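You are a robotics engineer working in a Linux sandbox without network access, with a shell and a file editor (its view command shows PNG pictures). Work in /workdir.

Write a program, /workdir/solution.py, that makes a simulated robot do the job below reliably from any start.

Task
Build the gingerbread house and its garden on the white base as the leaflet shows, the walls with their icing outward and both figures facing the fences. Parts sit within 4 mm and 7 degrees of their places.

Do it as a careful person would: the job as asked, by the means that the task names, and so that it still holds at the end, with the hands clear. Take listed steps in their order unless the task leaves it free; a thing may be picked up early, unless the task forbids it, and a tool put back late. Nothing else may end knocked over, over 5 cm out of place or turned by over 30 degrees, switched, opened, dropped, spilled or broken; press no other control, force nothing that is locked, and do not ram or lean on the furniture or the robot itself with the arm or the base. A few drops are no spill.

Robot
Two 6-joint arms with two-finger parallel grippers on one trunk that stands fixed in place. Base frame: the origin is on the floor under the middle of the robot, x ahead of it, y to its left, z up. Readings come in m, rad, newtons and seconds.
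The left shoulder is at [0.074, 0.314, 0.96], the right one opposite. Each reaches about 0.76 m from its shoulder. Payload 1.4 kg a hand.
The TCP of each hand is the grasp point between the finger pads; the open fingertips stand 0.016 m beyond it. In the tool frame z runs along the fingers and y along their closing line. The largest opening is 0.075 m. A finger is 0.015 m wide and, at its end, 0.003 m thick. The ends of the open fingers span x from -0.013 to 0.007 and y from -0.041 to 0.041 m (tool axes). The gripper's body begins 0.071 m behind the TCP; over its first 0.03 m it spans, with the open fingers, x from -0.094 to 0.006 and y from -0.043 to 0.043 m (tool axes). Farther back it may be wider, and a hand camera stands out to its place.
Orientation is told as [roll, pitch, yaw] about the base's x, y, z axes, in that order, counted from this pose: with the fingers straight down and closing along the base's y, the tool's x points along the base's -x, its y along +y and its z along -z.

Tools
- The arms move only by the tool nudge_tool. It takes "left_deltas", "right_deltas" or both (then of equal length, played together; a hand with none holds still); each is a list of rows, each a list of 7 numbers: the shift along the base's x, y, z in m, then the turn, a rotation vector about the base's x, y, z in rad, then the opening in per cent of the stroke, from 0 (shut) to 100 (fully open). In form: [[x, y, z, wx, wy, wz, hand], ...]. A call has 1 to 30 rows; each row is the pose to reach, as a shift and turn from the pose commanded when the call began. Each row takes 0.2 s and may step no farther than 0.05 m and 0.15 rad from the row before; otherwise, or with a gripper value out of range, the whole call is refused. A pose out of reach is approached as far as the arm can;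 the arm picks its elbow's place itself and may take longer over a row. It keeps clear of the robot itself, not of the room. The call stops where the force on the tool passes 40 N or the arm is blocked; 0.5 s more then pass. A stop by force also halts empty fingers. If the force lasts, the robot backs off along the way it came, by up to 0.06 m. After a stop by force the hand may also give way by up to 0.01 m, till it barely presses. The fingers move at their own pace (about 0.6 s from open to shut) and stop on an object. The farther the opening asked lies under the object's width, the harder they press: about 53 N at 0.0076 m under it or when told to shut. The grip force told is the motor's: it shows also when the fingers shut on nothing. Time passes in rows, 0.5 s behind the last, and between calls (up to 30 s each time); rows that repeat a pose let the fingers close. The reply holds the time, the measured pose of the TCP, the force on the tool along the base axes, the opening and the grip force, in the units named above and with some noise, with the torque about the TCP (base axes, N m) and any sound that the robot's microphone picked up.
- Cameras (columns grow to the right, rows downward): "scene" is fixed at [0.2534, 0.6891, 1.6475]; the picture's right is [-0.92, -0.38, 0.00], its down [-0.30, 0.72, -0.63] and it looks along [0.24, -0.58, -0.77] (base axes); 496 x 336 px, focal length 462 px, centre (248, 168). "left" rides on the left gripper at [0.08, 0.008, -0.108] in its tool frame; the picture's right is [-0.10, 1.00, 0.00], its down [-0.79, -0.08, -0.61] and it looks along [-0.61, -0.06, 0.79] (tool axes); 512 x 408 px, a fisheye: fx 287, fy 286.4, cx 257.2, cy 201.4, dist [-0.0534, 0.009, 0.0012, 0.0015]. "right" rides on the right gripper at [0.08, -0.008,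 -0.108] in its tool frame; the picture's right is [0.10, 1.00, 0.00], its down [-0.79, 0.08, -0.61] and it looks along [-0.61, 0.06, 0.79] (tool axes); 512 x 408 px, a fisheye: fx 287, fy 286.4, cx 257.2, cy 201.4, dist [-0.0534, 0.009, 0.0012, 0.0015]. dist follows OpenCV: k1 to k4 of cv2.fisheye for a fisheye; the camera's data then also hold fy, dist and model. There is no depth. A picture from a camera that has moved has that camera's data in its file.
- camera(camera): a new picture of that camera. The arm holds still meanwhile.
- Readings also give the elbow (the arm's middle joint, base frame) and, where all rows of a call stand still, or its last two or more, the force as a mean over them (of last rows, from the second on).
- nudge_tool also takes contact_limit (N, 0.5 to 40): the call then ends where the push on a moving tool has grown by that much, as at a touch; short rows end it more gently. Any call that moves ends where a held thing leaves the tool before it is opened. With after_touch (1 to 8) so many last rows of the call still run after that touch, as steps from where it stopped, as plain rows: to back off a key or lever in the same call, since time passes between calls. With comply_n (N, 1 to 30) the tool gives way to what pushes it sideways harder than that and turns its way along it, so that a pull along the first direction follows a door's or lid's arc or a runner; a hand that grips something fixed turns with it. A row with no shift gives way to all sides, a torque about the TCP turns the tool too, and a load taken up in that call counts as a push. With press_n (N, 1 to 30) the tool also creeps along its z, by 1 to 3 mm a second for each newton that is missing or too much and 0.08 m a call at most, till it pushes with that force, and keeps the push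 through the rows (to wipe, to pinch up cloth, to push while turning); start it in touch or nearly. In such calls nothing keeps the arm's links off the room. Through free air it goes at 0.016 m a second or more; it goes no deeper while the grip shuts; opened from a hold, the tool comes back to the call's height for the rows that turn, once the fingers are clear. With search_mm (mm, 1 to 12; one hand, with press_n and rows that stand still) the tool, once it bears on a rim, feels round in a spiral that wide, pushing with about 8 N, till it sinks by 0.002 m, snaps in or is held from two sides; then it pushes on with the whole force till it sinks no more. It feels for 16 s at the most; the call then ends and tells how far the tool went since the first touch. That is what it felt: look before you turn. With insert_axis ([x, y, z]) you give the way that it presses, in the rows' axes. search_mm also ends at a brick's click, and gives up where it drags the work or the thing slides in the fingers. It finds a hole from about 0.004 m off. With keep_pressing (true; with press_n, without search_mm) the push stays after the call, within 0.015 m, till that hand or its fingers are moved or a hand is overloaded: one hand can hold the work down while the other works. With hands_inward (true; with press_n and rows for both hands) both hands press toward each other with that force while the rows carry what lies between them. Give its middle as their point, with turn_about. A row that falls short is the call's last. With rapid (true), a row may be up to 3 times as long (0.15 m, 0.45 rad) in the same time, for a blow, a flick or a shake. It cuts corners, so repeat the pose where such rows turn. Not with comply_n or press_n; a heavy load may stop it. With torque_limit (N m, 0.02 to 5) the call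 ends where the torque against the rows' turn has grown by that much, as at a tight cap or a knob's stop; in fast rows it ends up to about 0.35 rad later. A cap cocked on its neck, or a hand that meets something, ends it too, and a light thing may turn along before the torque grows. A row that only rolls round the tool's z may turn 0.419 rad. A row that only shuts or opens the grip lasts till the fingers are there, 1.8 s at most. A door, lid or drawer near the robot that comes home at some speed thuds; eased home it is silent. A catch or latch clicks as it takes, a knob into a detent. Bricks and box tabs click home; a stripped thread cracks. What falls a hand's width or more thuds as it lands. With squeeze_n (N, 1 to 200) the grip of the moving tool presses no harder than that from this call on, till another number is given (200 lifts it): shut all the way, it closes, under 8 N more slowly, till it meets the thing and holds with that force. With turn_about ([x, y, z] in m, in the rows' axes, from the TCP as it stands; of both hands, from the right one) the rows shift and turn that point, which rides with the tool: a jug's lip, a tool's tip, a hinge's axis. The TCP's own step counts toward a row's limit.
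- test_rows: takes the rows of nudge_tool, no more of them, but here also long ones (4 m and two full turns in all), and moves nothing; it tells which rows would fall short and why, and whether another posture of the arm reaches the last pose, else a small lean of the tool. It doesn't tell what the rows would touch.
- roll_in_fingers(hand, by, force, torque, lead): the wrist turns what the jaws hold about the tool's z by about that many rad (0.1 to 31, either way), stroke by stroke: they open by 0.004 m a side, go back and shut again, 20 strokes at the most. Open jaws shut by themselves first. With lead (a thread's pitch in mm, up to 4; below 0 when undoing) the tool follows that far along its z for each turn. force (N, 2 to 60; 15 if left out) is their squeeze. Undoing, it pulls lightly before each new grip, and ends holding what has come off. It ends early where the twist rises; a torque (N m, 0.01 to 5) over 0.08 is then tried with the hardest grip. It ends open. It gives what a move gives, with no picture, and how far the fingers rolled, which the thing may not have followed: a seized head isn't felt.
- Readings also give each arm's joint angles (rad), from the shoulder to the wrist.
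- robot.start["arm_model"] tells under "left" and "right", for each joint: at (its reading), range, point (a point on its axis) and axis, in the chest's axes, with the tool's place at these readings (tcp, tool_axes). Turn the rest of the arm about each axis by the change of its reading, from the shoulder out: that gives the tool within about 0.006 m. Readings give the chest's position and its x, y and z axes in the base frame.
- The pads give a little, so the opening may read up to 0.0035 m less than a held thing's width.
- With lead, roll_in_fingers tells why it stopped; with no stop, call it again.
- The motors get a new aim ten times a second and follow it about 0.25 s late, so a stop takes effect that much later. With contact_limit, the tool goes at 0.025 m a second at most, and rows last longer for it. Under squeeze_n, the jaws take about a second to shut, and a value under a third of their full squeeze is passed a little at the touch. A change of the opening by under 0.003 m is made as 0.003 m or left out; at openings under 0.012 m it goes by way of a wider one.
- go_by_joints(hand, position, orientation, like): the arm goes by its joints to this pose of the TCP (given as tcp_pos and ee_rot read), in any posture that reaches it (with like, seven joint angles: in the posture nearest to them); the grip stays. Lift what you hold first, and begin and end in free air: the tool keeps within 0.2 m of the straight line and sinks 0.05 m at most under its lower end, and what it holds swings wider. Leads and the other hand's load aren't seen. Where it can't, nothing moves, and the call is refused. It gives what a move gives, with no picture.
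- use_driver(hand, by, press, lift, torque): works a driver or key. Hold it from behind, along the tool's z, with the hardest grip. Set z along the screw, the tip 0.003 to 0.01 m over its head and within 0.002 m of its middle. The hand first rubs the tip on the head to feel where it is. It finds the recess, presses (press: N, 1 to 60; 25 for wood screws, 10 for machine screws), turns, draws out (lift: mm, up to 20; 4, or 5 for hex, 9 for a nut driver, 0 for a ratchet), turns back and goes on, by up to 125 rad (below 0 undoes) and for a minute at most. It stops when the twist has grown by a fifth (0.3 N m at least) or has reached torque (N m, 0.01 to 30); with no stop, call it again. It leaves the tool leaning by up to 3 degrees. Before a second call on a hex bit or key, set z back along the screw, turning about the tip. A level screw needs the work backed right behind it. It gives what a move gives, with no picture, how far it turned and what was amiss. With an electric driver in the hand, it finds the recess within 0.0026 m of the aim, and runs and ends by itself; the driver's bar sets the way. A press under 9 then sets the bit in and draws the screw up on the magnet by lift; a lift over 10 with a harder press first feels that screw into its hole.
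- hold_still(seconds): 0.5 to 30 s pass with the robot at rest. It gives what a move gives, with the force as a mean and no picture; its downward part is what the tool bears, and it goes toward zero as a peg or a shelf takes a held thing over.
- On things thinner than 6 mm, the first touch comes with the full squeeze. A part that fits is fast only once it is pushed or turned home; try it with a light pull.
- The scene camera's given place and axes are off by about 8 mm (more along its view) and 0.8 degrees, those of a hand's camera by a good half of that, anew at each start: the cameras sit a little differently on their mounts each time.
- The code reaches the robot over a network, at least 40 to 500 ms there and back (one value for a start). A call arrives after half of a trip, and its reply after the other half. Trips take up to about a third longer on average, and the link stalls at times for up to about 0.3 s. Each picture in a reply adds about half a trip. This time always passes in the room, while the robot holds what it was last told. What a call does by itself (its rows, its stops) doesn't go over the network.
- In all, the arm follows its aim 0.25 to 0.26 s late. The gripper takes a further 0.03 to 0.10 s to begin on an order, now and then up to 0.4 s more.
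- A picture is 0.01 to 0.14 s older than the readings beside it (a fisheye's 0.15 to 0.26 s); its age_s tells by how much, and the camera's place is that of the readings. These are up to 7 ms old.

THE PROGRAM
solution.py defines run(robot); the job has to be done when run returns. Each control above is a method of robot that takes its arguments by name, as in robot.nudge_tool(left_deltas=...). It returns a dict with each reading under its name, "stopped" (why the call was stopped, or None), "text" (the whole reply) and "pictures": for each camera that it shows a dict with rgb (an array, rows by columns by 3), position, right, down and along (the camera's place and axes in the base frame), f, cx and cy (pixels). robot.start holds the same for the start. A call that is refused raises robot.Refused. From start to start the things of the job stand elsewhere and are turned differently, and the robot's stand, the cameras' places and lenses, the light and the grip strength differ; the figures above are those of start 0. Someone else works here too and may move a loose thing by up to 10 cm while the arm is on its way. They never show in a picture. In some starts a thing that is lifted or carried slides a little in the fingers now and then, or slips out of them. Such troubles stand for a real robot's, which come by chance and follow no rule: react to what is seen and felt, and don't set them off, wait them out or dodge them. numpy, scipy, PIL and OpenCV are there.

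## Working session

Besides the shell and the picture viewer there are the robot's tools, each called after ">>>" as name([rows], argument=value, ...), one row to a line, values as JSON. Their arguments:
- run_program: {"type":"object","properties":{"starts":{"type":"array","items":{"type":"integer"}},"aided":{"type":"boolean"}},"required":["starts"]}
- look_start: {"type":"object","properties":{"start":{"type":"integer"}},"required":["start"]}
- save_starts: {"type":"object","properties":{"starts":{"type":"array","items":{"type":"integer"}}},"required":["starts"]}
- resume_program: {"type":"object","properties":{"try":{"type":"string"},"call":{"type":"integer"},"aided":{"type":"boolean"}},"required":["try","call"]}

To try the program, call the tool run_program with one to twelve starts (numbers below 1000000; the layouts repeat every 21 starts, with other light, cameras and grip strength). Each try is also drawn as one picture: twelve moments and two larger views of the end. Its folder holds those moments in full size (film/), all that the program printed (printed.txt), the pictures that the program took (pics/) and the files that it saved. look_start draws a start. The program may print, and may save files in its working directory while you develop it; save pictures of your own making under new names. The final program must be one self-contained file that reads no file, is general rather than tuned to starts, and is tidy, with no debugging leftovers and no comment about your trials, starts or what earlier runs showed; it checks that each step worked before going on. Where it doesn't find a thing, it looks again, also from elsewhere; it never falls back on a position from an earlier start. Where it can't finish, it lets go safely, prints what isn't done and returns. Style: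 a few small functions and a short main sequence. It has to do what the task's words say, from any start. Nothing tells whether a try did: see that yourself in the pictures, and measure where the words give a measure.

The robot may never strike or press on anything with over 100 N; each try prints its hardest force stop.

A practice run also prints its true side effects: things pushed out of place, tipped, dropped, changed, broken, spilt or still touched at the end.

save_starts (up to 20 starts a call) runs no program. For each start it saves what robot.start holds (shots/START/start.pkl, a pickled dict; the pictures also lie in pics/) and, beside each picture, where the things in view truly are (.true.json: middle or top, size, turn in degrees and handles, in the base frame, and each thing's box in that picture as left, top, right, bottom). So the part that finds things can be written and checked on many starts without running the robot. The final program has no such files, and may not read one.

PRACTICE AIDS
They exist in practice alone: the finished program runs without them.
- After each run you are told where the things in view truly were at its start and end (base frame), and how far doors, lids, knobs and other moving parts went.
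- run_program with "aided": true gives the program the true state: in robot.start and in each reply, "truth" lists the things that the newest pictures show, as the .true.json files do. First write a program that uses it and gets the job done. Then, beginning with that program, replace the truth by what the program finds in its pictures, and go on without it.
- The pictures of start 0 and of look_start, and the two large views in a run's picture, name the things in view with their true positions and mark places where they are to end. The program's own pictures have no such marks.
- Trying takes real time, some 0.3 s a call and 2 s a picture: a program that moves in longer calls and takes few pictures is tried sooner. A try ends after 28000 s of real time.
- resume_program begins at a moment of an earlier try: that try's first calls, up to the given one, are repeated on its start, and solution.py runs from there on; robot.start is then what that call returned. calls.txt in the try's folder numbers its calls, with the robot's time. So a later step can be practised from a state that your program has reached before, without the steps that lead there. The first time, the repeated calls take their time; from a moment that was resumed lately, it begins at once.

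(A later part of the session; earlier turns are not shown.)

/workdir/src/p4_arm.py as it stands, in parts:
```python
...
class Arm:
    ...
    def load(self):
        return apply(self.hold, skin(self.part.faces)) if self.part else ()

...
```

```bash
cd /workdir; awk '/^\[3[5-9][0-9]\]|^\[4[0-9][0-9]\]|^\[50[0-9]\]/' runs/032_start11/out.txt | grep -v ' look ' | cut -c1-160 | head -60; grep -c pinch runs/032_start11/out.txt; grep pinch runs/032_start11/out.txt | cut -c1-60 | awk '{printf "%s %s>%s %sN; ", $3,$4,$6,$8}'
```

```text
[359]   pinch 29: 25.5 > 7.3 mm 0.1 N 1.0 s  
[390]   pinch 29: 22.4 > 6.5 mm 0.1 N 1.0 s  
[421]   pinch 29: 25.5 > 5.7 mm 2.6 N 1.0 s  
[452]   pinch 29: 22.6 > 4.9 mm 1.2 N 1.8 s  
[454] LOST the wall is lost
[478]   guess 0.37 [-82.3 248.6  17.9] [ -2.5 -91.2  -0.7] | est-true [-26.3   4.1 -15.1] yaw -40.7 tilt 91/0
[478]   guess 0.37 [-146.3  250.9   16.5] [124.4  -1.  127.1] | est-true [-26.3   4.1 -15.1] yaw -40.7 tilt 89/0
[478]   guess 0.30 [-119.8  274.9   15.2] [ 56.7 -76.7  58.2] | est-true [-40.5  -1.7 -17. ] yaw -19.5 tilt 90/0
[478]   guess 0.30 [-137.4  213.3   15.3] [-80.6 -61.9 -81.6] | est-true [-40.5  -1.7 -17. ] yaw -19.5 tilt 90/0
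[478]   guess 0.12 [-125.2  272.    13.8] [101.8 -41.8 101.5] | est-true [-14.2   4.2 -18.7] yaw -7.8 tilt 90/0
[478]   guess 0.12 [-79.2 227.5  13.4] [-33.9 -85.  -34.9] | est-true [-14.2   4.2 -18.7] yaw -7.8 tilt 90/0
[478]   guess 0.11 [-83.9 234.3  16.7] [-100.6   45.7   99. ] | est-true [-17.7  12.3 -15.9] yaw 0.9 tilt 92/0
[478]   guess 0.21 [-141.2  224.3   13.7] [-47.3  79.4  46.8] | est-true [-37.6   6.4 -17.5] yaw 18.1 tilt 89/0
[478]   guess 0.11 [-145.7  251.8   12.6] [-11.8  88.9  11.8] | est-true [-26.9  14.4 -18.9] yaw 7.0 tilt 90/0
[478]   guess 0.32 [-82.6 252.   17.4] [-127.7    3.1  124.2] | est-true [-26.6   7.9 -15.2] yaw -3.7 tilt 92/0
[486]   guess 0.06 [-56.4 394.5  -9. ] [  2.1 -90.5   0.4] | est-true [ -1.8 148.2 -41.6] yaw -24.8 tilt 91/0
[486]   guess 0.06 [-120.3  392.8   -9.6] [-125.4   -0.5 -126.6] | est-true [ -1.8 148.2 -41.6] yaw -24.8 tilt 89/0
[486]   guess 0.03 [-110.7  420.9   -6.5] [ 98.8 -41.7 100.2] | est-true [ -2.1 152.3 -38.2] yaw 13.2 tilt 89/0
[486]   guess 0.03 [-66.6 374.5  -5.3] [-37.3 -85.3 -35.5] | est-true [ -2.1 152.3 -38.2] yaw 13.2 tilt 91/0
[486]   guess 0.00 [-86.4 430.8  -8. ] [ 79.9 -61.9  79.9] | est-true [  8.2 154.5 -40.3] yaw -38.0 tilt 90/0
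[486]   guess 0.04 [-78.6 367.2  -6. ] [-71.5 -68.6 -68.7] | est-true [  8.5 153.9 -38.9] yaw 42.6 tilt 91/0
[486]   guess 0.05 [-78.5 420.2  -7.8] [ 32.6 -85.3  36.5] | est-true [-14.9 152.3 -39.7] yaw 29.0 tilt 89/0
[486]   guess 0.05 [-124.4  375.6   -7. ] [-101.9  -43.8 -102.4] | est-true [-14.9 152.3 -39.7] yaw 29.0 tilt 91/0
[486]   guess 0.00 [-117.9  394.7   -8.9] [ 0.6 90.  -0.6] | est-true [  0.7 148.9 -40.6] yaw 2.4 tilt 90/0
[486]   guess 0.05 [-54.  393.7  -8.4] [ 127.5    2.  -126.4] | est-true [  0.5 147.6 -40.4] yaw -39.1 tilt 91/0
[490]   guess 0.55 [-84.  243.7  15.7] [  0.9 -89.8  -0.6] | est-true [-28.   -2.1 -16.5] yaw 16.0 tilt 90/0
[490]   guess 0.55 [-148.   243.5   15.9] [-127.     0.8 -126.4] | est-true [-28.   -2.1 -16.5] yaw 16.0 tilt 90/0
[490]   guess 0.05 [-135.2  269.5   15.2] [ 99.5 -42.4 100.5] | est-true [-25.    0.7 -16.7] yaw -42.6 tilt 89/0
[490]   guess 0.05 [-90.8 223.3  15.9] [-36.3 -85.2 -35.9] | est-true [-25.    0.7 -16.7] yaw -42.6 tilt 91/0
[490]   guess 0.06 [-87.5 273.8  11.3] [ 32.4 -85.9  36. ] | est-true [-22.7   6.1 -20.8] yaw 39.0 tilt 90/0
[490]   guess 0.06 [-133.8  229.6   11.6] [-101.8  -43.2 -103. ] | est-true [-22.7   6.1 -20.8] yaw 39.0 tilt 90/0
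[490]   guess 0.39 [-130.1  264.1   14.7] [ 69.7 -69.5  68.4] | est-true [-42.1 -13.8 -17.9] yaw 42.8 tilt 91/0
[490]   guess 0.39 [-130.4  200.1   14. ] [-69.3 -68.4 -69.4] | est-true [-42.1 -13.8 -17.9] yaw 42.8 tilt 89/0
[490]   guess 0.20 [-87.2 244.9  12.1] [ 126.7    1.9 -127.5] | est-true [-31.2  -1.4 -19.4] yaw 29.9 tilt 90/0
[490]   guess 0.09 [-116.   295.7   16.1] [ 60.1 -77.3  59.7] | est-true [-35.3  18.8 -17.2] yaw -44.2 tilt 92/0
[505]   guess 0.37 [20.  37.8 28.1] [ 68.9 -68.1  67.5] | est-true [-13.3  51.4 -11.9] yaw 18.8 tilt 89/0
[505]   guess 0.37 [ 18.8 -26.2  28.7] [-71.3 -67.9 -68.5] | est-true [-13.3  51.4 -11.9] yaw 18.8 tilt 91/0
[505]   guess 0.21 [44.8 28.3 27.3] [ 24.8 -86.3  22.8] | est-true [-15.4  57.7 -12.4] yaw -26.4 tilt 89/0
[505]   guess 0.21 [-10.3  -4.2  28.4] [-111.   -28.6 -108.3] | est-true [-15.4  57.7 -12.4] yaw -26.4 tilt 91/0
[505]   guess 0.15 [ 4.2 57.4 31.6] [ 93.7 -49.9  87.4] | est-true [-12.4  75.5  -9.9] yaw 0.1 tilt 92/0
[505]   guess 0.15 [36.7  2.3 29.3] [-47.4 -77.6 -44.3] | est-true [-12.4  75.5  -9.9] yaw 0.1 tilt 88/0
[505]   guess 0.24 [ 47.2 -17.   28.4] [ 25.1 -85.5  21.5] | est-true [-12.8  12.7 -11.1] yaw -30.8 tilt 88/0
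[505]   guess 0.24 [ -8.2 -48.9  30.1] [-111.8  -26.9 -107.4] | est-true [-12.8  12.7 -11.1] yaw -30.8 tilt 92/0
[505]   guess 0.27 [-19.2  18.3  27.4] [119.7 -13.  118.4] | est-true [-20.9  56.  -13.1] yaw -28.2 tilt 90/0
[505]   guess 0.27 [42.8  2.7 26.9] [-12.3 -88.8  -9.8] | est-true [-20.9  56.  -13.1] yaw -28.2 tilt 90/0
[509]   guess 0.09 [152.2   9.5   2.2] [ 58.6 -75.2  56.4] | est-true [111.2  25.5 -38.3] yaw -23.5 tilt 90/0
[509]   guess 0.09 [135.  -52.1   1.9] [-81.  -59.8 -79.7] | est-true [111.2  25.5 -38.3] yaw -23.5 tilt 90/0
[509]   guess 0.57 [169.2 -10.9  -2.1] [ 22.9 -84.7  22.4] | est-true [108.9  20.3 -40.7] yaw 9.8 tilt 87/0
[509]   guess 0.57 [113.4 -42.1   1.2] [-113.9  -28.5 -107.6] | est-true [108.9  20.3 -40.7] yaw 9.8 tilt 93/0
[509]   guess 0.41 [121.1 -17.7   1. ] [ 92.5 -50.8  86.6] | est-true [104.4   1.1 -40.3] yaw 1.6 tilt 92/0
[509]   guess 0.41 [152.1 -73.6  -1. ] [-48.6 -77.4 -45.4] | est-true [104.4   1.1 -40.3] yaw 1.6 tilt 88/0
[509]   guess 0.08 [100.1 -22.7   3.3] [120.  -15.1 118.8] | est-true [ 98.8  16.  -37.3] yaw 17.7 tilt 91/0
[509]   guess 0.08 [162.  -38.8   2.7] [-11.7 -88.9 -11.3] | est-true [ 98.8  16.  -37.3] yaw 17.7 tilt 89/0
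[509] CHECKPOINT put real 930 cpu 112 clock 890
[509] TROUBLE no arm can bring the wall to its place
[509] roof [ 0.  0. 18.] r c3.5 tilt 48 camdn lean 0/0 open 39/39 to [35. 30.]
43
29: 22.4>7.0 1.5N; 1: 25.0>6.8 3.0N; 29: 22.6>7.0 0.2N; 1: 25.0>6.0 0.1N; 1: 25.0>6.0 0.1N; 1: 25.0>5.7 0.7N; 29: 22.9>6.0 1.3N; 1: 25.0>5.2 7.8N; 29: 22.4>7.0 1.9N; 1: 25.0>6.8 3.4N; 29: 22.6>7.3 0.0N; 29: 19.5>6.5 0.1N; 29: 25.5>7.3 0.1N; 29: 22.4>6.5 0.1N; 29: 25.5>5.7 2.6N; 29: 22.6>4.9 1.2N; 0: 40.0>17.9 8.4N; 0: 39.0>17.9 8.6N; 0: 46.0>26.0 0.4N; 2: 41.1>26.0 0.0N; 2: 41.1>26.0 0.1N; 2: 41.1>25.5 5.0N; 5: 26.0>6.8 4.8N; 29: 22.6>7.0 0.0N; 2: 22.1>6.2 0.2N; 2: 22.1>6.2 0.0N; 29: 22.4>6.0 0.2N; 1: 25.0>6.0 0.1N; 1: 25.0>5.2 6.1N; 29: 25.7>6.8 0.0N; 29: 22.6>7.5 0.1N; 29: 19.5>7.0 0.0N; 1: 25.0>6.0 0.4N; 1: 25.0>6.0 0.0N; 1: 25.0>5.7 7.7N; 0: 27.0>6.8 3.3N; 29: 30.7>11.7 0.6N; 29: 30.7>11.7 0.7N; 29: 27.8>11.7 0.7N; 29: 27.8>11.2 4.1N; 0: 27.0>6.8 4.0N; 4: 15.1>7.0 2.6N; 1: 25.0>6.8 5.0N; 
```

View /workdir/runs/032_start11/film.png

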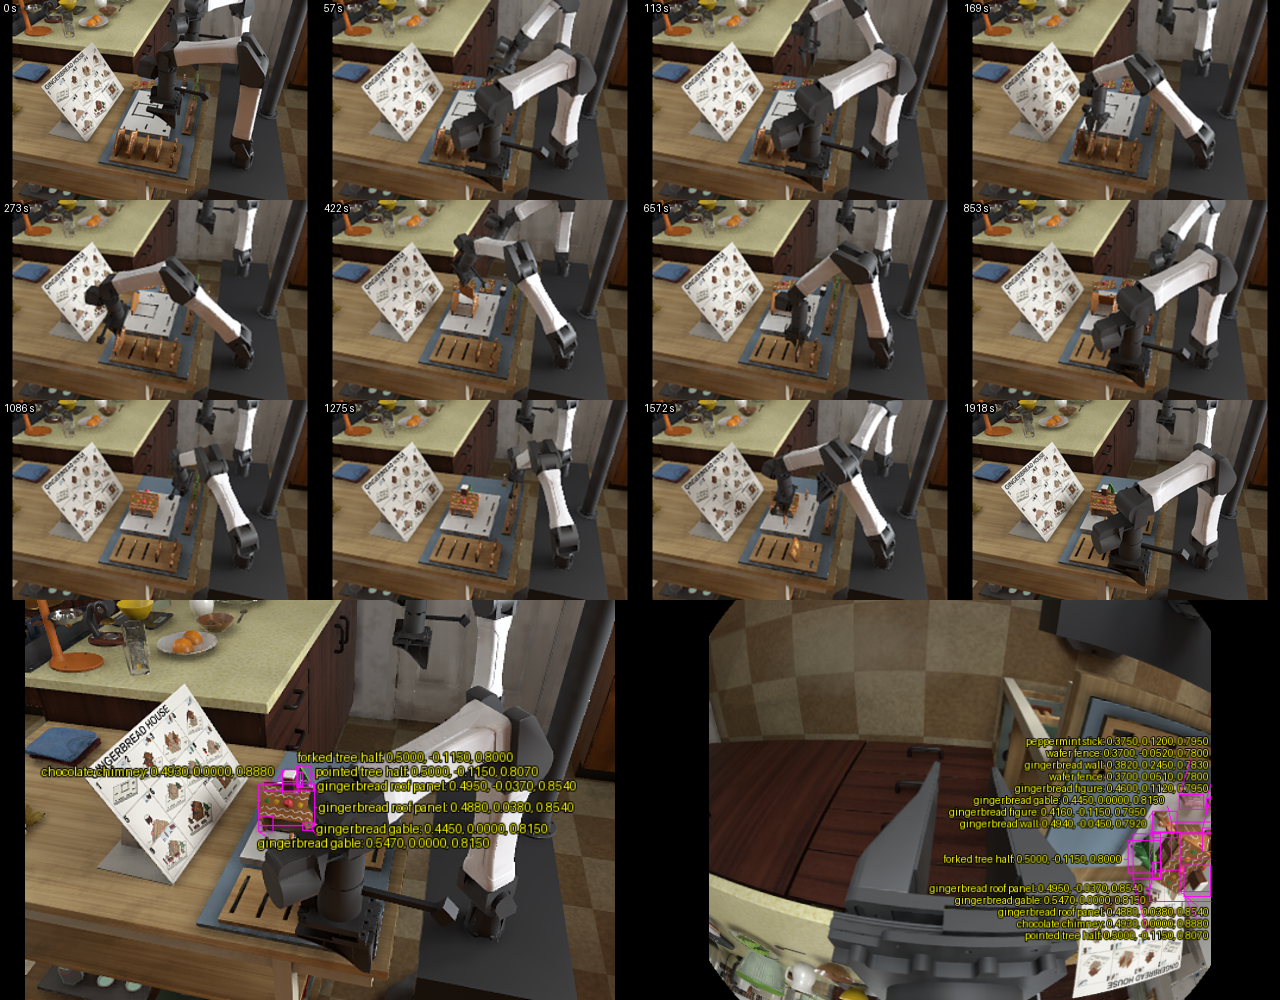

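```bash
cd /workdir; cat dev/m4.py | head -30; python3 - <<'E'
import pickle,glob,re,collections
C=collections.Counter()
for f in sorted(glob.glob('/workdir/runs/*/log.pkl')):
    try: SH,LOG=pickle.load(open(f,'rb'))
    except Exception as e: continue
    for n,kw,r in LOG:
        for k in r:
            if 'sound' in k or 'hear' in k: C[f.split('/')[-2],str(r[k])[:90],round(max(r['left_grip_force'],r['right_grip_force']))]+=1
for k,v in list(C.items())[:40]: print(k,v)
print(LOG[100][2]['text'][:900])
E
```

```text
def run(robot):
    robot=begin(robot,0);RES=[]
    try:
        S=Scene(robot);st=int(os.getcwd().split('start')[1]);rng=np.random.default_rng(st);L,R=S.arms
        def go(arm,o):
            t=arm.reply['clock'];b=arm.opening;r=robot.nudge_tool(**{arm.name+'_deltas':[[0,0,0,0,0,0,o/.75]]});arm.read(r);arm.grip=o*MM
            if r['stopped']: arm.sent,arm.aim=forward(arm.q,arm.side),arm.q
            return (b*1e3,o,arm.opening*1e3,arm.squeeze,r['clock']-t,bool(r['stopped']))
        if st==32:
            for k in range(230):
                a=go(L,rng.uniform(10,32));RES.append((-1,0)+a+go(L,rng.uniform(4,7.5)))
            return
        for arm in S.arms: arm.follow([inverse(pose((0.24, 0.5 * arm.side, 0.99)) @ FINGERS_DOWN, arm.side)[0]])
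        S.find_kit()
        for j,(i,arm,z) in enumerate(((2,L,48),(3,L,48),(1,L,80),(0,L,80),(4,L,45),(5,L,45),(8,R,36),(9,R,60))):
            p=S.parts[i];T=p.pose@spot(0,0,z)@FINGERS_DOWN@spin(Z,np.pi/2)@pose(-Z*PAD)
            if arm.joints(T)[1]<0.002: T=T@spin(Z,np.pi)
            S.park(S.other(arm));S.travel(arm,arm.joints(T@BACK)[0],0.03);S.look(arm,reaches=(30,10,4));arm.glide([T@BACK,T@pose(-Z*0.012)],0.3)
            for k in range(40):
                if k%8==0: arm.jaws(0.028);arm.approach(T@pose(-Z*0.012),T@pose(Y*rng.uniform(-1.5,1.5)*MM))
                a=go(arm,rng.uniform(10,32));b=go(arm,6.6);RES.append((i,k)+a+b)
                if b[3]>12 or b[2]<6.4 and b[3]<2 or len(RES)>190: break
            arm.jaws(0.03);arm.glide([T@BACK],0.4)
            if len(RES)>190: break
    except Exception: say(traceback.format_exc())
    finally: pickle.dump(RES,open('R.pkl','wb'));finish()
('028_start14', 'thud, thud', 0) 2
('028_start3', 'thud, thud, thud', 0) 1
clock: 265.4
left_tcp_pos: [0.5365, 0.2504, 0.8414]
left_ee_rot: [-0.026, -0.38, -1.545]
left_wrist_force: [0.2, -0.5, 0.4]
left_mean force: [0.7, -0.4, -0.29]
left_torque: [-0.03, -0.03, 0.04]
left_opening: 0.0177
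left_grip_force: 0.1
left_joint angles: [0.059, 0.922, 0.0, 1.023, 1.19, 1.19, -1.489]
left_elbow: [0.2898, 0.286, 1.1199]
right_tcp_pos: [0.2415, -0.5003, 0.9923]
right_ee_rot: [-0.012, -0.016, -0.002]
right_wrist_force: [0.8, 0.2, 0.0]
right_mean force: [0.59, -0.46, 0.08]
right_torque: [0.01, -0.01, 0.0]
right_opening: 0.04
right_grip_force: 0.0
right_joint angles: [-0.728, 0.096, 0.0, 1.674, 1.353, 1.569, -0.726]
right_elbow: [0.094, -0.33, 1.223]
left joints allow a turn about the tool's z of: [0.524, -3.665]
chest position: [0.0001, -0.0001, 0.9599]
chest axes: [[1.0, 0.0, 0.0], [0.0, 1.0, 0.0], [0.0, 0.0, 1.0]]
```

```bash
cd /workdir; python3 - <<'E'
import pickle,numpy as np
np.set_printoptions(precision=2,suppress=True,linewidth=200)
R=np.array(pickle.load(open('runs/029_start32/R.pkl','rb')),float)
print('air: before asked got F t | asked got F t');print(R[:14][:,[2,3,4,5,6,9,10,11,12]])
for s in(53,74):
    R=np.array(pickle.load(open('runs/029_start%d/R.pkl'%s,'rb')),float);print(s,len(R),[(int(i),int((R[:,0]==i).sum())) for i in dict.fromkeys(R[:,0])])
    print(R[:16][:,[0,2,3,4,5,10,11,12,13]]) if s==53 else 0
SH,LOG=pickle.load(open('runs/032_start11/log.pkl','rb'))
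print(' '.join('%.1f>%.2f'%(kw['left_deltas'][-1][6]*.75,r['left_opening']*1e3) for n,kw,r in LOG if 325<n<392 and 'left_deltas' in kw))
E
```

```text
air: before asked got F t | asked got F t
[[75.1  13.53 13.5   0.1   1.2   6.    7.    0.1   0.8 ]
 [ 7.   18.3  18.1   0.2   1.    5.13  5.9   0.1   1.  ]
 [ 5.9  25.11 25.1   0.1   1.    7.4   7.8   0.2   1.  ]
 [ 7.8  31.27 30.8   0.1   1.1   6.35  5.7   0.1   1.2 ]
 [ 5.7  28.26 27.8   0.    1.    5.61  5.7   0.    1.  ]
 [ 5.7  16.98 16.7   0.2   1.    5.9   5.4   0.1   1.  ]
 [ 5.4  23.23 23.5   0.1   1.    7.2   6.7   0.    1.  ]
 [ 6.7  18.99 18.6   0.1   1.2   5.93  5.4   0.    1.1 ]
 [ 5.4  19.03 19.4   0.1   1.    4.53  4.9   0.    1.  ]
 [ 4.9  10.89 10.8   0.1   1.    4.82  3.8   0.    1.  ]
 [ 3.8  23.37 23.8   0.    1.    7.17  7.8   0.1   1.  ]
 [ 7.8  10.19 10.8   0.1   1.4   5.61  5.4   0.1   0.8 ]
 [ 5.4  27.88 28.4   0.1   1.    7.37  6.7   0.    1.1 ]
 [ 6.7  13.55 13.8   0.    0.8   4.23  3.5   0.1   0.8 ]]
53 96 [(2, 13), (3, 29), (1, 8), (0, 12), (4, 2), (5, 10), (8, 4), (9, 18)]
[[ 2.   27.4  25.82 27.4   0.    7.    1.4   0.9   0.  ]
 [ 2.    7.   17.28 16.8   0.2   6.6   4.1   1.2   0.  ]
 [ 2.    6.6  30.53 30.8   0.1   7.3   0.    1.    0.  ]
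 [ 2.    7.3  12.31 12.2   0.    7.    1.1   0.8   0.  ]
 [ 2.    7.   24.66 24.8   0.    6.6   4.3   0.9   0.  ]
 [ 2.    6.6  28.02 27.7   0.    7.3   0.1   1.    0.  ]
 [ 2.    7.3  25.21 25.3   0.    7.    1.4   1.    0.  ]
 [ 2.    7.   31.96 32.    0.1   6.6   4.5   1.    0.  ]
 [ 2.   27.7  16.42 16.7   0.1   6.6   0.1   1.6   0.  ]
 [ 2.    6.6  16.63 16.7   0.    7.3   0.1   0.8   0.  ]
 [ 2.    7.3  23.2  23.3   0.    6.6   0.1   0.9   0.  ]
 [ 2.    6.6  23.85 23.6   0.1   7.1   0.    1.    0.  ]
 [ 2.    7.1  14.01 14.1   0.1   6.1   0.    0.8   0.  ]
 [ 3.   27.2  29.73 30.3   0.1   7.    1.8   1.    0.  ]
 [ 3.    7.   25.5  25.8   0.    6.6   4.7   1.    0.  ]
 [ 3.    6.6  11.76 11.6   0.    7.3   0.1   1.    0.  ]]
74 153 [(2, 40), (3, 4), (1, 12), (0, 4), (4, 18), (5, 18), (8, 32), (9, 25)]
22.2>22.40 19.1>19.50 6.6>6.50 25.0>24.70 21.4>21.60 18.3>18.70 15.4>15.60 26.2>26.50 23.2>23.70 20.4>20.50 17.2>17.70 14.4>14.60 25.7>25.50 22.2>22.60 19.3>19.50 16.2>16.60 13.3>13.50 25.2>25.50 22.2>22.60 19.3>19.50 16.2>16.60 13.3>13.50 26.7>26.50 23.2>23.70 20.4>20.50 17.2>17.70 14.4>14.60 26.2>26.50 23.2>23.70 20.4>20.50 17.2>17.70 14.4>14.60 25.7>25.50 6.6>7.30 25.0>25.20 21.9>22.40 19.1>19.20 15.9>16.40 26.2>26.30 23.0>23.40 20.1>20.30 17.0>17.40 14.1>14.30 25.7>25.20 21.9>22.40 19.1>19.20 15.9>16.40 26.9>27.30 24.0>24.20 20.9>21.30 18.0>18.20 14.9>15.30 26.4>26.30 23.0>23.40 20.1>20.30 17.0>17.40 14.1>14.30 25.9>26.30 23.0>23.40 20.1>20.30 17.0>17.40 14.1>14.30 25.4>25.20 21.9>22.40 5.6>6.50 25.0>24.70
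```

```bash
cd /workdir; ls; wc -l src/*.py dev/*.py; cat src/p0_head.py src/p4_arm.py
```

```text
dev
pics
runs
shots
solution.py
src
start0
tmp
    80 src/p0_head.py
    42 src/p1_kin.py
   145 src/p2_model.py
   300 src/p3_vision.py
   166 src/p4_arm.py
    79 src/p5_room.py
   160 src/p6a_scene.py
    59 src/p6b_find.py
   145 src/p7_plan.py
   163 src/p8_skills.py
    67 src/p9_main.py
    38 dev/base.py
    49 dev/ctl0.py
    50 dev/ctl1.py
     6 dev/ed.py
    24 dev/edgeres.py
    13 dev/face.py
    66 dev/harness.py
    39 dev/kin.py
    30 dev/lib0.py
    27 dev/m1.py
    13 dev/m2.py
    22 dev/m3.py
    26 dev/m4.py
    15 dev/m5.py
    14 dev/m6.py
    16 dev/mont.py
    27 dev/off.py
    19 dev/pl.py
    19 dev/refit.py
    17 dev/show.py
    37 dev/tex.py
    90 dev/vis0.py
  2063 total
"""Builds the gingerbread house and its garden as the leaflet shows."""
import collections
import itertools
import re

import cv2
import numpy as np
from scipy.ndimage import gaussian_filter1d
from scipy.spatial.transform import Rotation

MM = 0.001
DEG = np.pi / 180
X, Y, Z = np.eye(3)


class Trouble(Exception):
    """A step did not work out."""


class Lost(Trouble):
    """A part is not where it was thought to be."""

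    def __init__(self, part):
        super().__init__(f'the {part.name} is lost')
        self.part = part


# ---------------------------------------------------------------- poses

def pose(place=(0, 0, 0), turn=(0, 0, 0)):
    """4 x 4 pose(s) from place(s) and rotation vector(s)."""
    place, turn = np.broadcast_arrays(np.asarray(place, float), np.asarray(turn, float))
    out = np.zeros(place.shape[:-1] + (4, 4))
    out[..., :3, :3] = Rotation.from_rotvec(turn.reshape(-1, 3).copy()).as_matrix().reshape(out.shape[:-2] + (3, 3))
    out[..., :3, 3] = place
    out[..., 3, 3] = 1
    return out


def spin(axis, angle):
    return pose(turn=np.multiply.outer(angle, axis))


def inv(t):
    out = np.zeros_like(t)
    out[..., :3, :3] = np.swapaxes(t[..., :3, :3], -1, -2)
    out[..., :3, 3] = -np.einsum('...ji,...j->...i', t[..., :3, :3], t[..., :3, 3])
    out[..., 3, 3] = 1
    return out


def apply(t, points):
    return np.asarray(points) @ np.swapaxes(t[..., :3, :3], -1, -2) + t[..., None, :3, 3]


def at(t, point):
    return t[..., :3, :3] @ np.asarray(point, float) + t[..., :3, 3]


def rotvec(t):
    return Rotation.from_matrix(t[..., :3, :3]).as_rotvec()


def unit(v):
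    return v / (np.linalg.norm(v, axis=-1, keepdims=True) + 1e-12)


def blend(a, b, share):
    """Poses on the straight way from pose a to pose b."""
    share = np.asarray(share, float)[..., None]
    out = pose(turn=share * rotvec(b @ inv(a))) @ a
    out[..., :3, 3] = a[:3, 3] + share * (b[:3, 3] - a[:3, 3])
    return out


def gap(a, b):
    """Distance and angle between two poses."""
    d = inv(a) @ b
    return np.linalg.norm(d[:3, 3]), np.linalg.norm(rotvec(d))



# ---------------------------------------------------------------- an arm: its calibration, its hand and its motion

STROKE = 75 * MM
FINGER_SKINS, HAND_SKIN = [skin(faces) for faces in FINGERS], skin(PALM + CAMERA, 11 * MM)


class Arm:
    """Poses are true ones in the base frame; joint angles are as the motors read them."""
    DOUBT = np.array([16, 16, 8, 15, 15, 25] + [10, 15, 20, 40, 20, 20] + [5, 5] + [4, 4, 5, 7, 7, 7]) * 1e-3
    FRICTION, DROOP = np.array([[5, 15, 10, 9, 9.5, 8], [0, -3.5, -6, 0, 0, 0]]) * 1e-3

    def __init__(self, robot, name):
        self.robot, self.name, self.side = robot, name, 1 if name == 'left' else -1
        self.errors, self.doubt, self.slop = np.zeros(len(self.DOUBT)), np.diag(self.DOUBT), pose()
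        self.read(robot.start)
        self.sent, self.aim, self.grip = forward(self.q, self.side), self.q, self.opening
        self.mount = inv(self.sent) @ View(robot.start['pictures'][name]).pose
        self.friction, self.droop = self.FRICTION, self.DROOP
        self.part, self.hold = None, None

    def read(self, reply):
        turn = Rotation.from_euler('xyz', reply[self.name + '_ee_rot']).as_rotvec()
        self.q = inverse(pose(reply[self.name + '_tcp_pos'], turn) @ FINGERS_DOWN, self.side)[0]
        self.opening, self.squeeze, self.reply = reply[self.name + '_opening'], reply[self.name + '_grip_force'], reply

    # The errors are: the arm's footing (6), joint offsets (6), sag of shoulder and wrist (2), the camera's seat (6).
    # The slop is what they left unexplained at the last look.

    @staticmethod
    def offsets(q, errors):
        sag = errors[..., 12:14] * np.sin(np.stack([q[..., 1], q[..., 1:4].sum(-1)], -1))
        return errors[..., 6:12] + sag @ np.eye(6)[[1, 3]]

    def tool_at(self, q, errors=None):
        errors = self.errors if errors is None else errors
        return self.slop @ twist(errors[..., :6]) @ forward(q + self.offsets(q, errors), self.side)

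    def camera_at(self, q, errors=None):
        errors = self.errors if errors is None else errors
        return self.tool_at(q, errors) @ self.mount @ pose(errors[..., 14:17], errors[..., 17:])

    @property
    def tool(self):
        return self.tool_at(self.q)

    def joints(self, tools):
        """Joint angles for tool pose(s), and the leeway in m (a radian of joint travel counts as 0.15 m)."""
        q, spare = inverse(inv(self.slop @ twist(self.errors[:6])) @ tools, self.side)
        q = q - self.offsets(q, self.errors)
        travel = np.minimum(np.delete(q - JOINT_MIN, 2, -1).min(-1), (JOINT_MAX - q).min(-1))
        return q, np.minimum(spare - 4 * MM, 0.15 * (travel - 0.03))

    def hand(self):
        return [Body('hand', PALM, self.tool)] + [Body('hand', faces, self.tool @ pose(Y * side * self.opening / 2))
                                                  for faces, side in zip(FINGERS, (1, -1))]

    def limb(self):
        """Cubes that stand for the forearm, the wrist and the camera."""
        return [Body('arm', CAMERA, self.tool)] + [Body('arm', CUBE, pose(centre)) for centre in self.spheres(self.q)]

    def load(self):
        return apply(self.hold, skin(self.part.faces)) if self.part else ()

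    def view(self):
        view = View(self.robot.camera(camera=self.name)['pictures'][self.name])
        self.q, self.slop = inverse(view.pose @ inv(self.mount), self.side)[0], pose()
        view.pose, view.masks = self.camera_at(self.q), self.hand()
        return view

    def freedom(self, view, riders):
        """How the doubt about the errors would move the view and what rides with the hand."""
        tried = self.errors + self.doubt.T * 1e-3
        moves = [motion_of(place(self.q, tried) @ inv(place(self.q))).T * 1e3 for place in (self.camera_at, self.tool_at)]
        return {view: moves[0], **dict.fromkeys(riders, moves[1])}

    def learn(self, view, unknowns, cover):
        self.errors = self.errors + self.doubt @ unknowns
        self.slop = view.pose @ inv(self.camera_at(self.q))
        self.doubt = np.linalg.cholesky(self.doubt @ cover @ self.doubt.T + np.diag(self.DOUBT * 0.004) ** 2)

    def spheres(self, q):
        """Centres of 4 cm spheres that cover the forearm and the wrist."""
        _, elbow, first, wrist = links(q + self.offsets(q, self.errors), self.side)
        motor = unit(np.cross(np.cross(Z, wrist - shoulder(self.side)), first - wrist))
        centres = [elbow + (first - elbow) * share for share in (0.2, 0.4, 0.6, 0.8, 1)] + [(first + wrist) / 2, wrist, wrist + 0.06 * motor]
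        return apply(twist(self.errors[:6]), np.stack(centres, -2))

    def between(self, a, b, pace):
        distance, angle = gap(forward(a, self.side), forward(b, self.side))
        count = int(max(distance / 0.04, angle / 0.13, abs(b - a).max() / 0.15) / pace) + 1
        return list(np.linspace(a, b, count + 1)[1:])

    def send(self, aims, opening=None, **options):
        """Gives the motors these aims in turn. A light grip is at times told as lost, so the squeeze decides about that."""
        aims = np.clip(aims, JOINT_MIN - [0, 0, 0.15, 0, 0, 0], JOINT_MAX)
        aims = np.array([step for a, b in zip([self.aim, *aims], aims) for step in self.between(a, b, 1)])
        self.grip = self.grip if opening is None else np.clip(opening, 0, STROKE)
        tools = forward(aims[:30], self.side)
        rows = np.c_[tools[:, :3, 3] - self.sent[:3, 3], rotvec(tools @ inv(self.sent)), np.full(len(tools), min(100, 100 * self.grip / STROKE))]
        reply = self.robot.nudge_tool(**{self.name + '_deltas': rows.tolist()}, **options)
        self.read(reply)
        self.sent, self.aim, rest = tools[-1], aims[:30][-1], aims[30:]
        if reply['stopped'] or 'out of reach' in reply['text']:
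            self.sent, self.aim = forward(self.q, self.side), self.q
        if reply['stopped']:
            row = re.search(r'row (\d+).*left the tool', reply['stopped'] or '')
            if not row:
                raise Trouble(f'the {self.name} arm was stopped: {reply["stopped"]}')
            rest = aims[int(row[1]) - 1:]
        if self.part and self.squeeze < 1.2:
            raise Lost(self.part)
        if len(rest):
            self.send(rest, **options)

    def follow(self, path, pace=0.7, **options):
        """Goes through joint angles, aiming ahead of each joint by its friction; at rest that lead is taken back."""
        lead, aims = np.clip(self.aim - self.droop - self.q, -self.friction, self.friction), []
        for a, b, speed in zip([self.q, *path], path, np.broadcast_to(pace, len(path))):
            lead = np.where(abs(b - a) > 0.002, np.sign(b - a) * self.friction, lead)
            aims += [step + self.droop + lead for step in self.between(a, b, speed)]
        self.send(aims + [aims[-1], aims[-1], path[-1] + self.droop], **options)

    def glide(self, tools, pace, **options):
        """Goes through tool poses along straight lines."""
        path = []
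        for a, b in zip([self.tool, *tools], tools):
            distance, angle = gap(a, b)
            path += list(self.joints(blend(a, b, np.linspace(0, 1, int(max(distance, 0.15 * angle) / (10 * MM)) + 2)[1:]))[0])
        self.follow(path, pace, **options)

    def approach(self, start, end):
        """Comes slowly to the end pose with all joints under way, and learns their friction and droop from what they miss by."""
        first, last = self.joints(np.array([start, end]))[0]
        way = np.where(last - first > -0.004, 1, -1)
        first = last - way * np.maximum(abs(last - first), 0.02)
        self.follow([first, last + 0.4 * (first - last), last], (0.5, 0.15, 0.07))
        miss = np.clip(last - self.q, -0.008, 0.008)
        self.friction = np.clip(self.friction + 0.3 * miss * way, 0.4 * self.FRICTION, 1.8 * self.FRICTION)
        self.droop = np.clip(self.droop + 0.55 * miss, self.DROOP - 0.012, self.DROOP + 0.012)

    def jaws(self, opening):
        self.send([self.aim], opening)

    def pinch(self, width):
        """Closes lightly on a part and tells whether the jaws hold it.

        The jaws travel by whole millimetres and crush a thin part when they stop at the wrong fraction, so they first seek an opening that suits.
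        """
        for asked in width - np.array([0.4, 0.4, 0.4, 1.4, 1.4, 2.4]) * MM:
            for seek in range(30):
                if self.opening > width + 5 * MM and abs((self.opening - asked) / MM % 1 - 0.45) < 0.11:
                    break
                self.jaws(self.opening - 3.3 * MM if self.opening > width + 9.5 * MM else width + (18 + seek * 0.3 % 2) * MM)
            before, t0 = self.opening, self.reply['clock']
            self.jaws(asked)
            note('pinch %d: %.1f > %.1f mm %.1f N %.1f s' % (seek, before / MM, self.opening / MM, self.squeeze, self.reply['clock'] - t0))
            if self.squeeze > 2.9:
                return True
        self.jaws(width + 20 * MM)
        return False

    def let_go(self, opening):
        self.part = None
        self.send([self.q + self.droop], opening)
```

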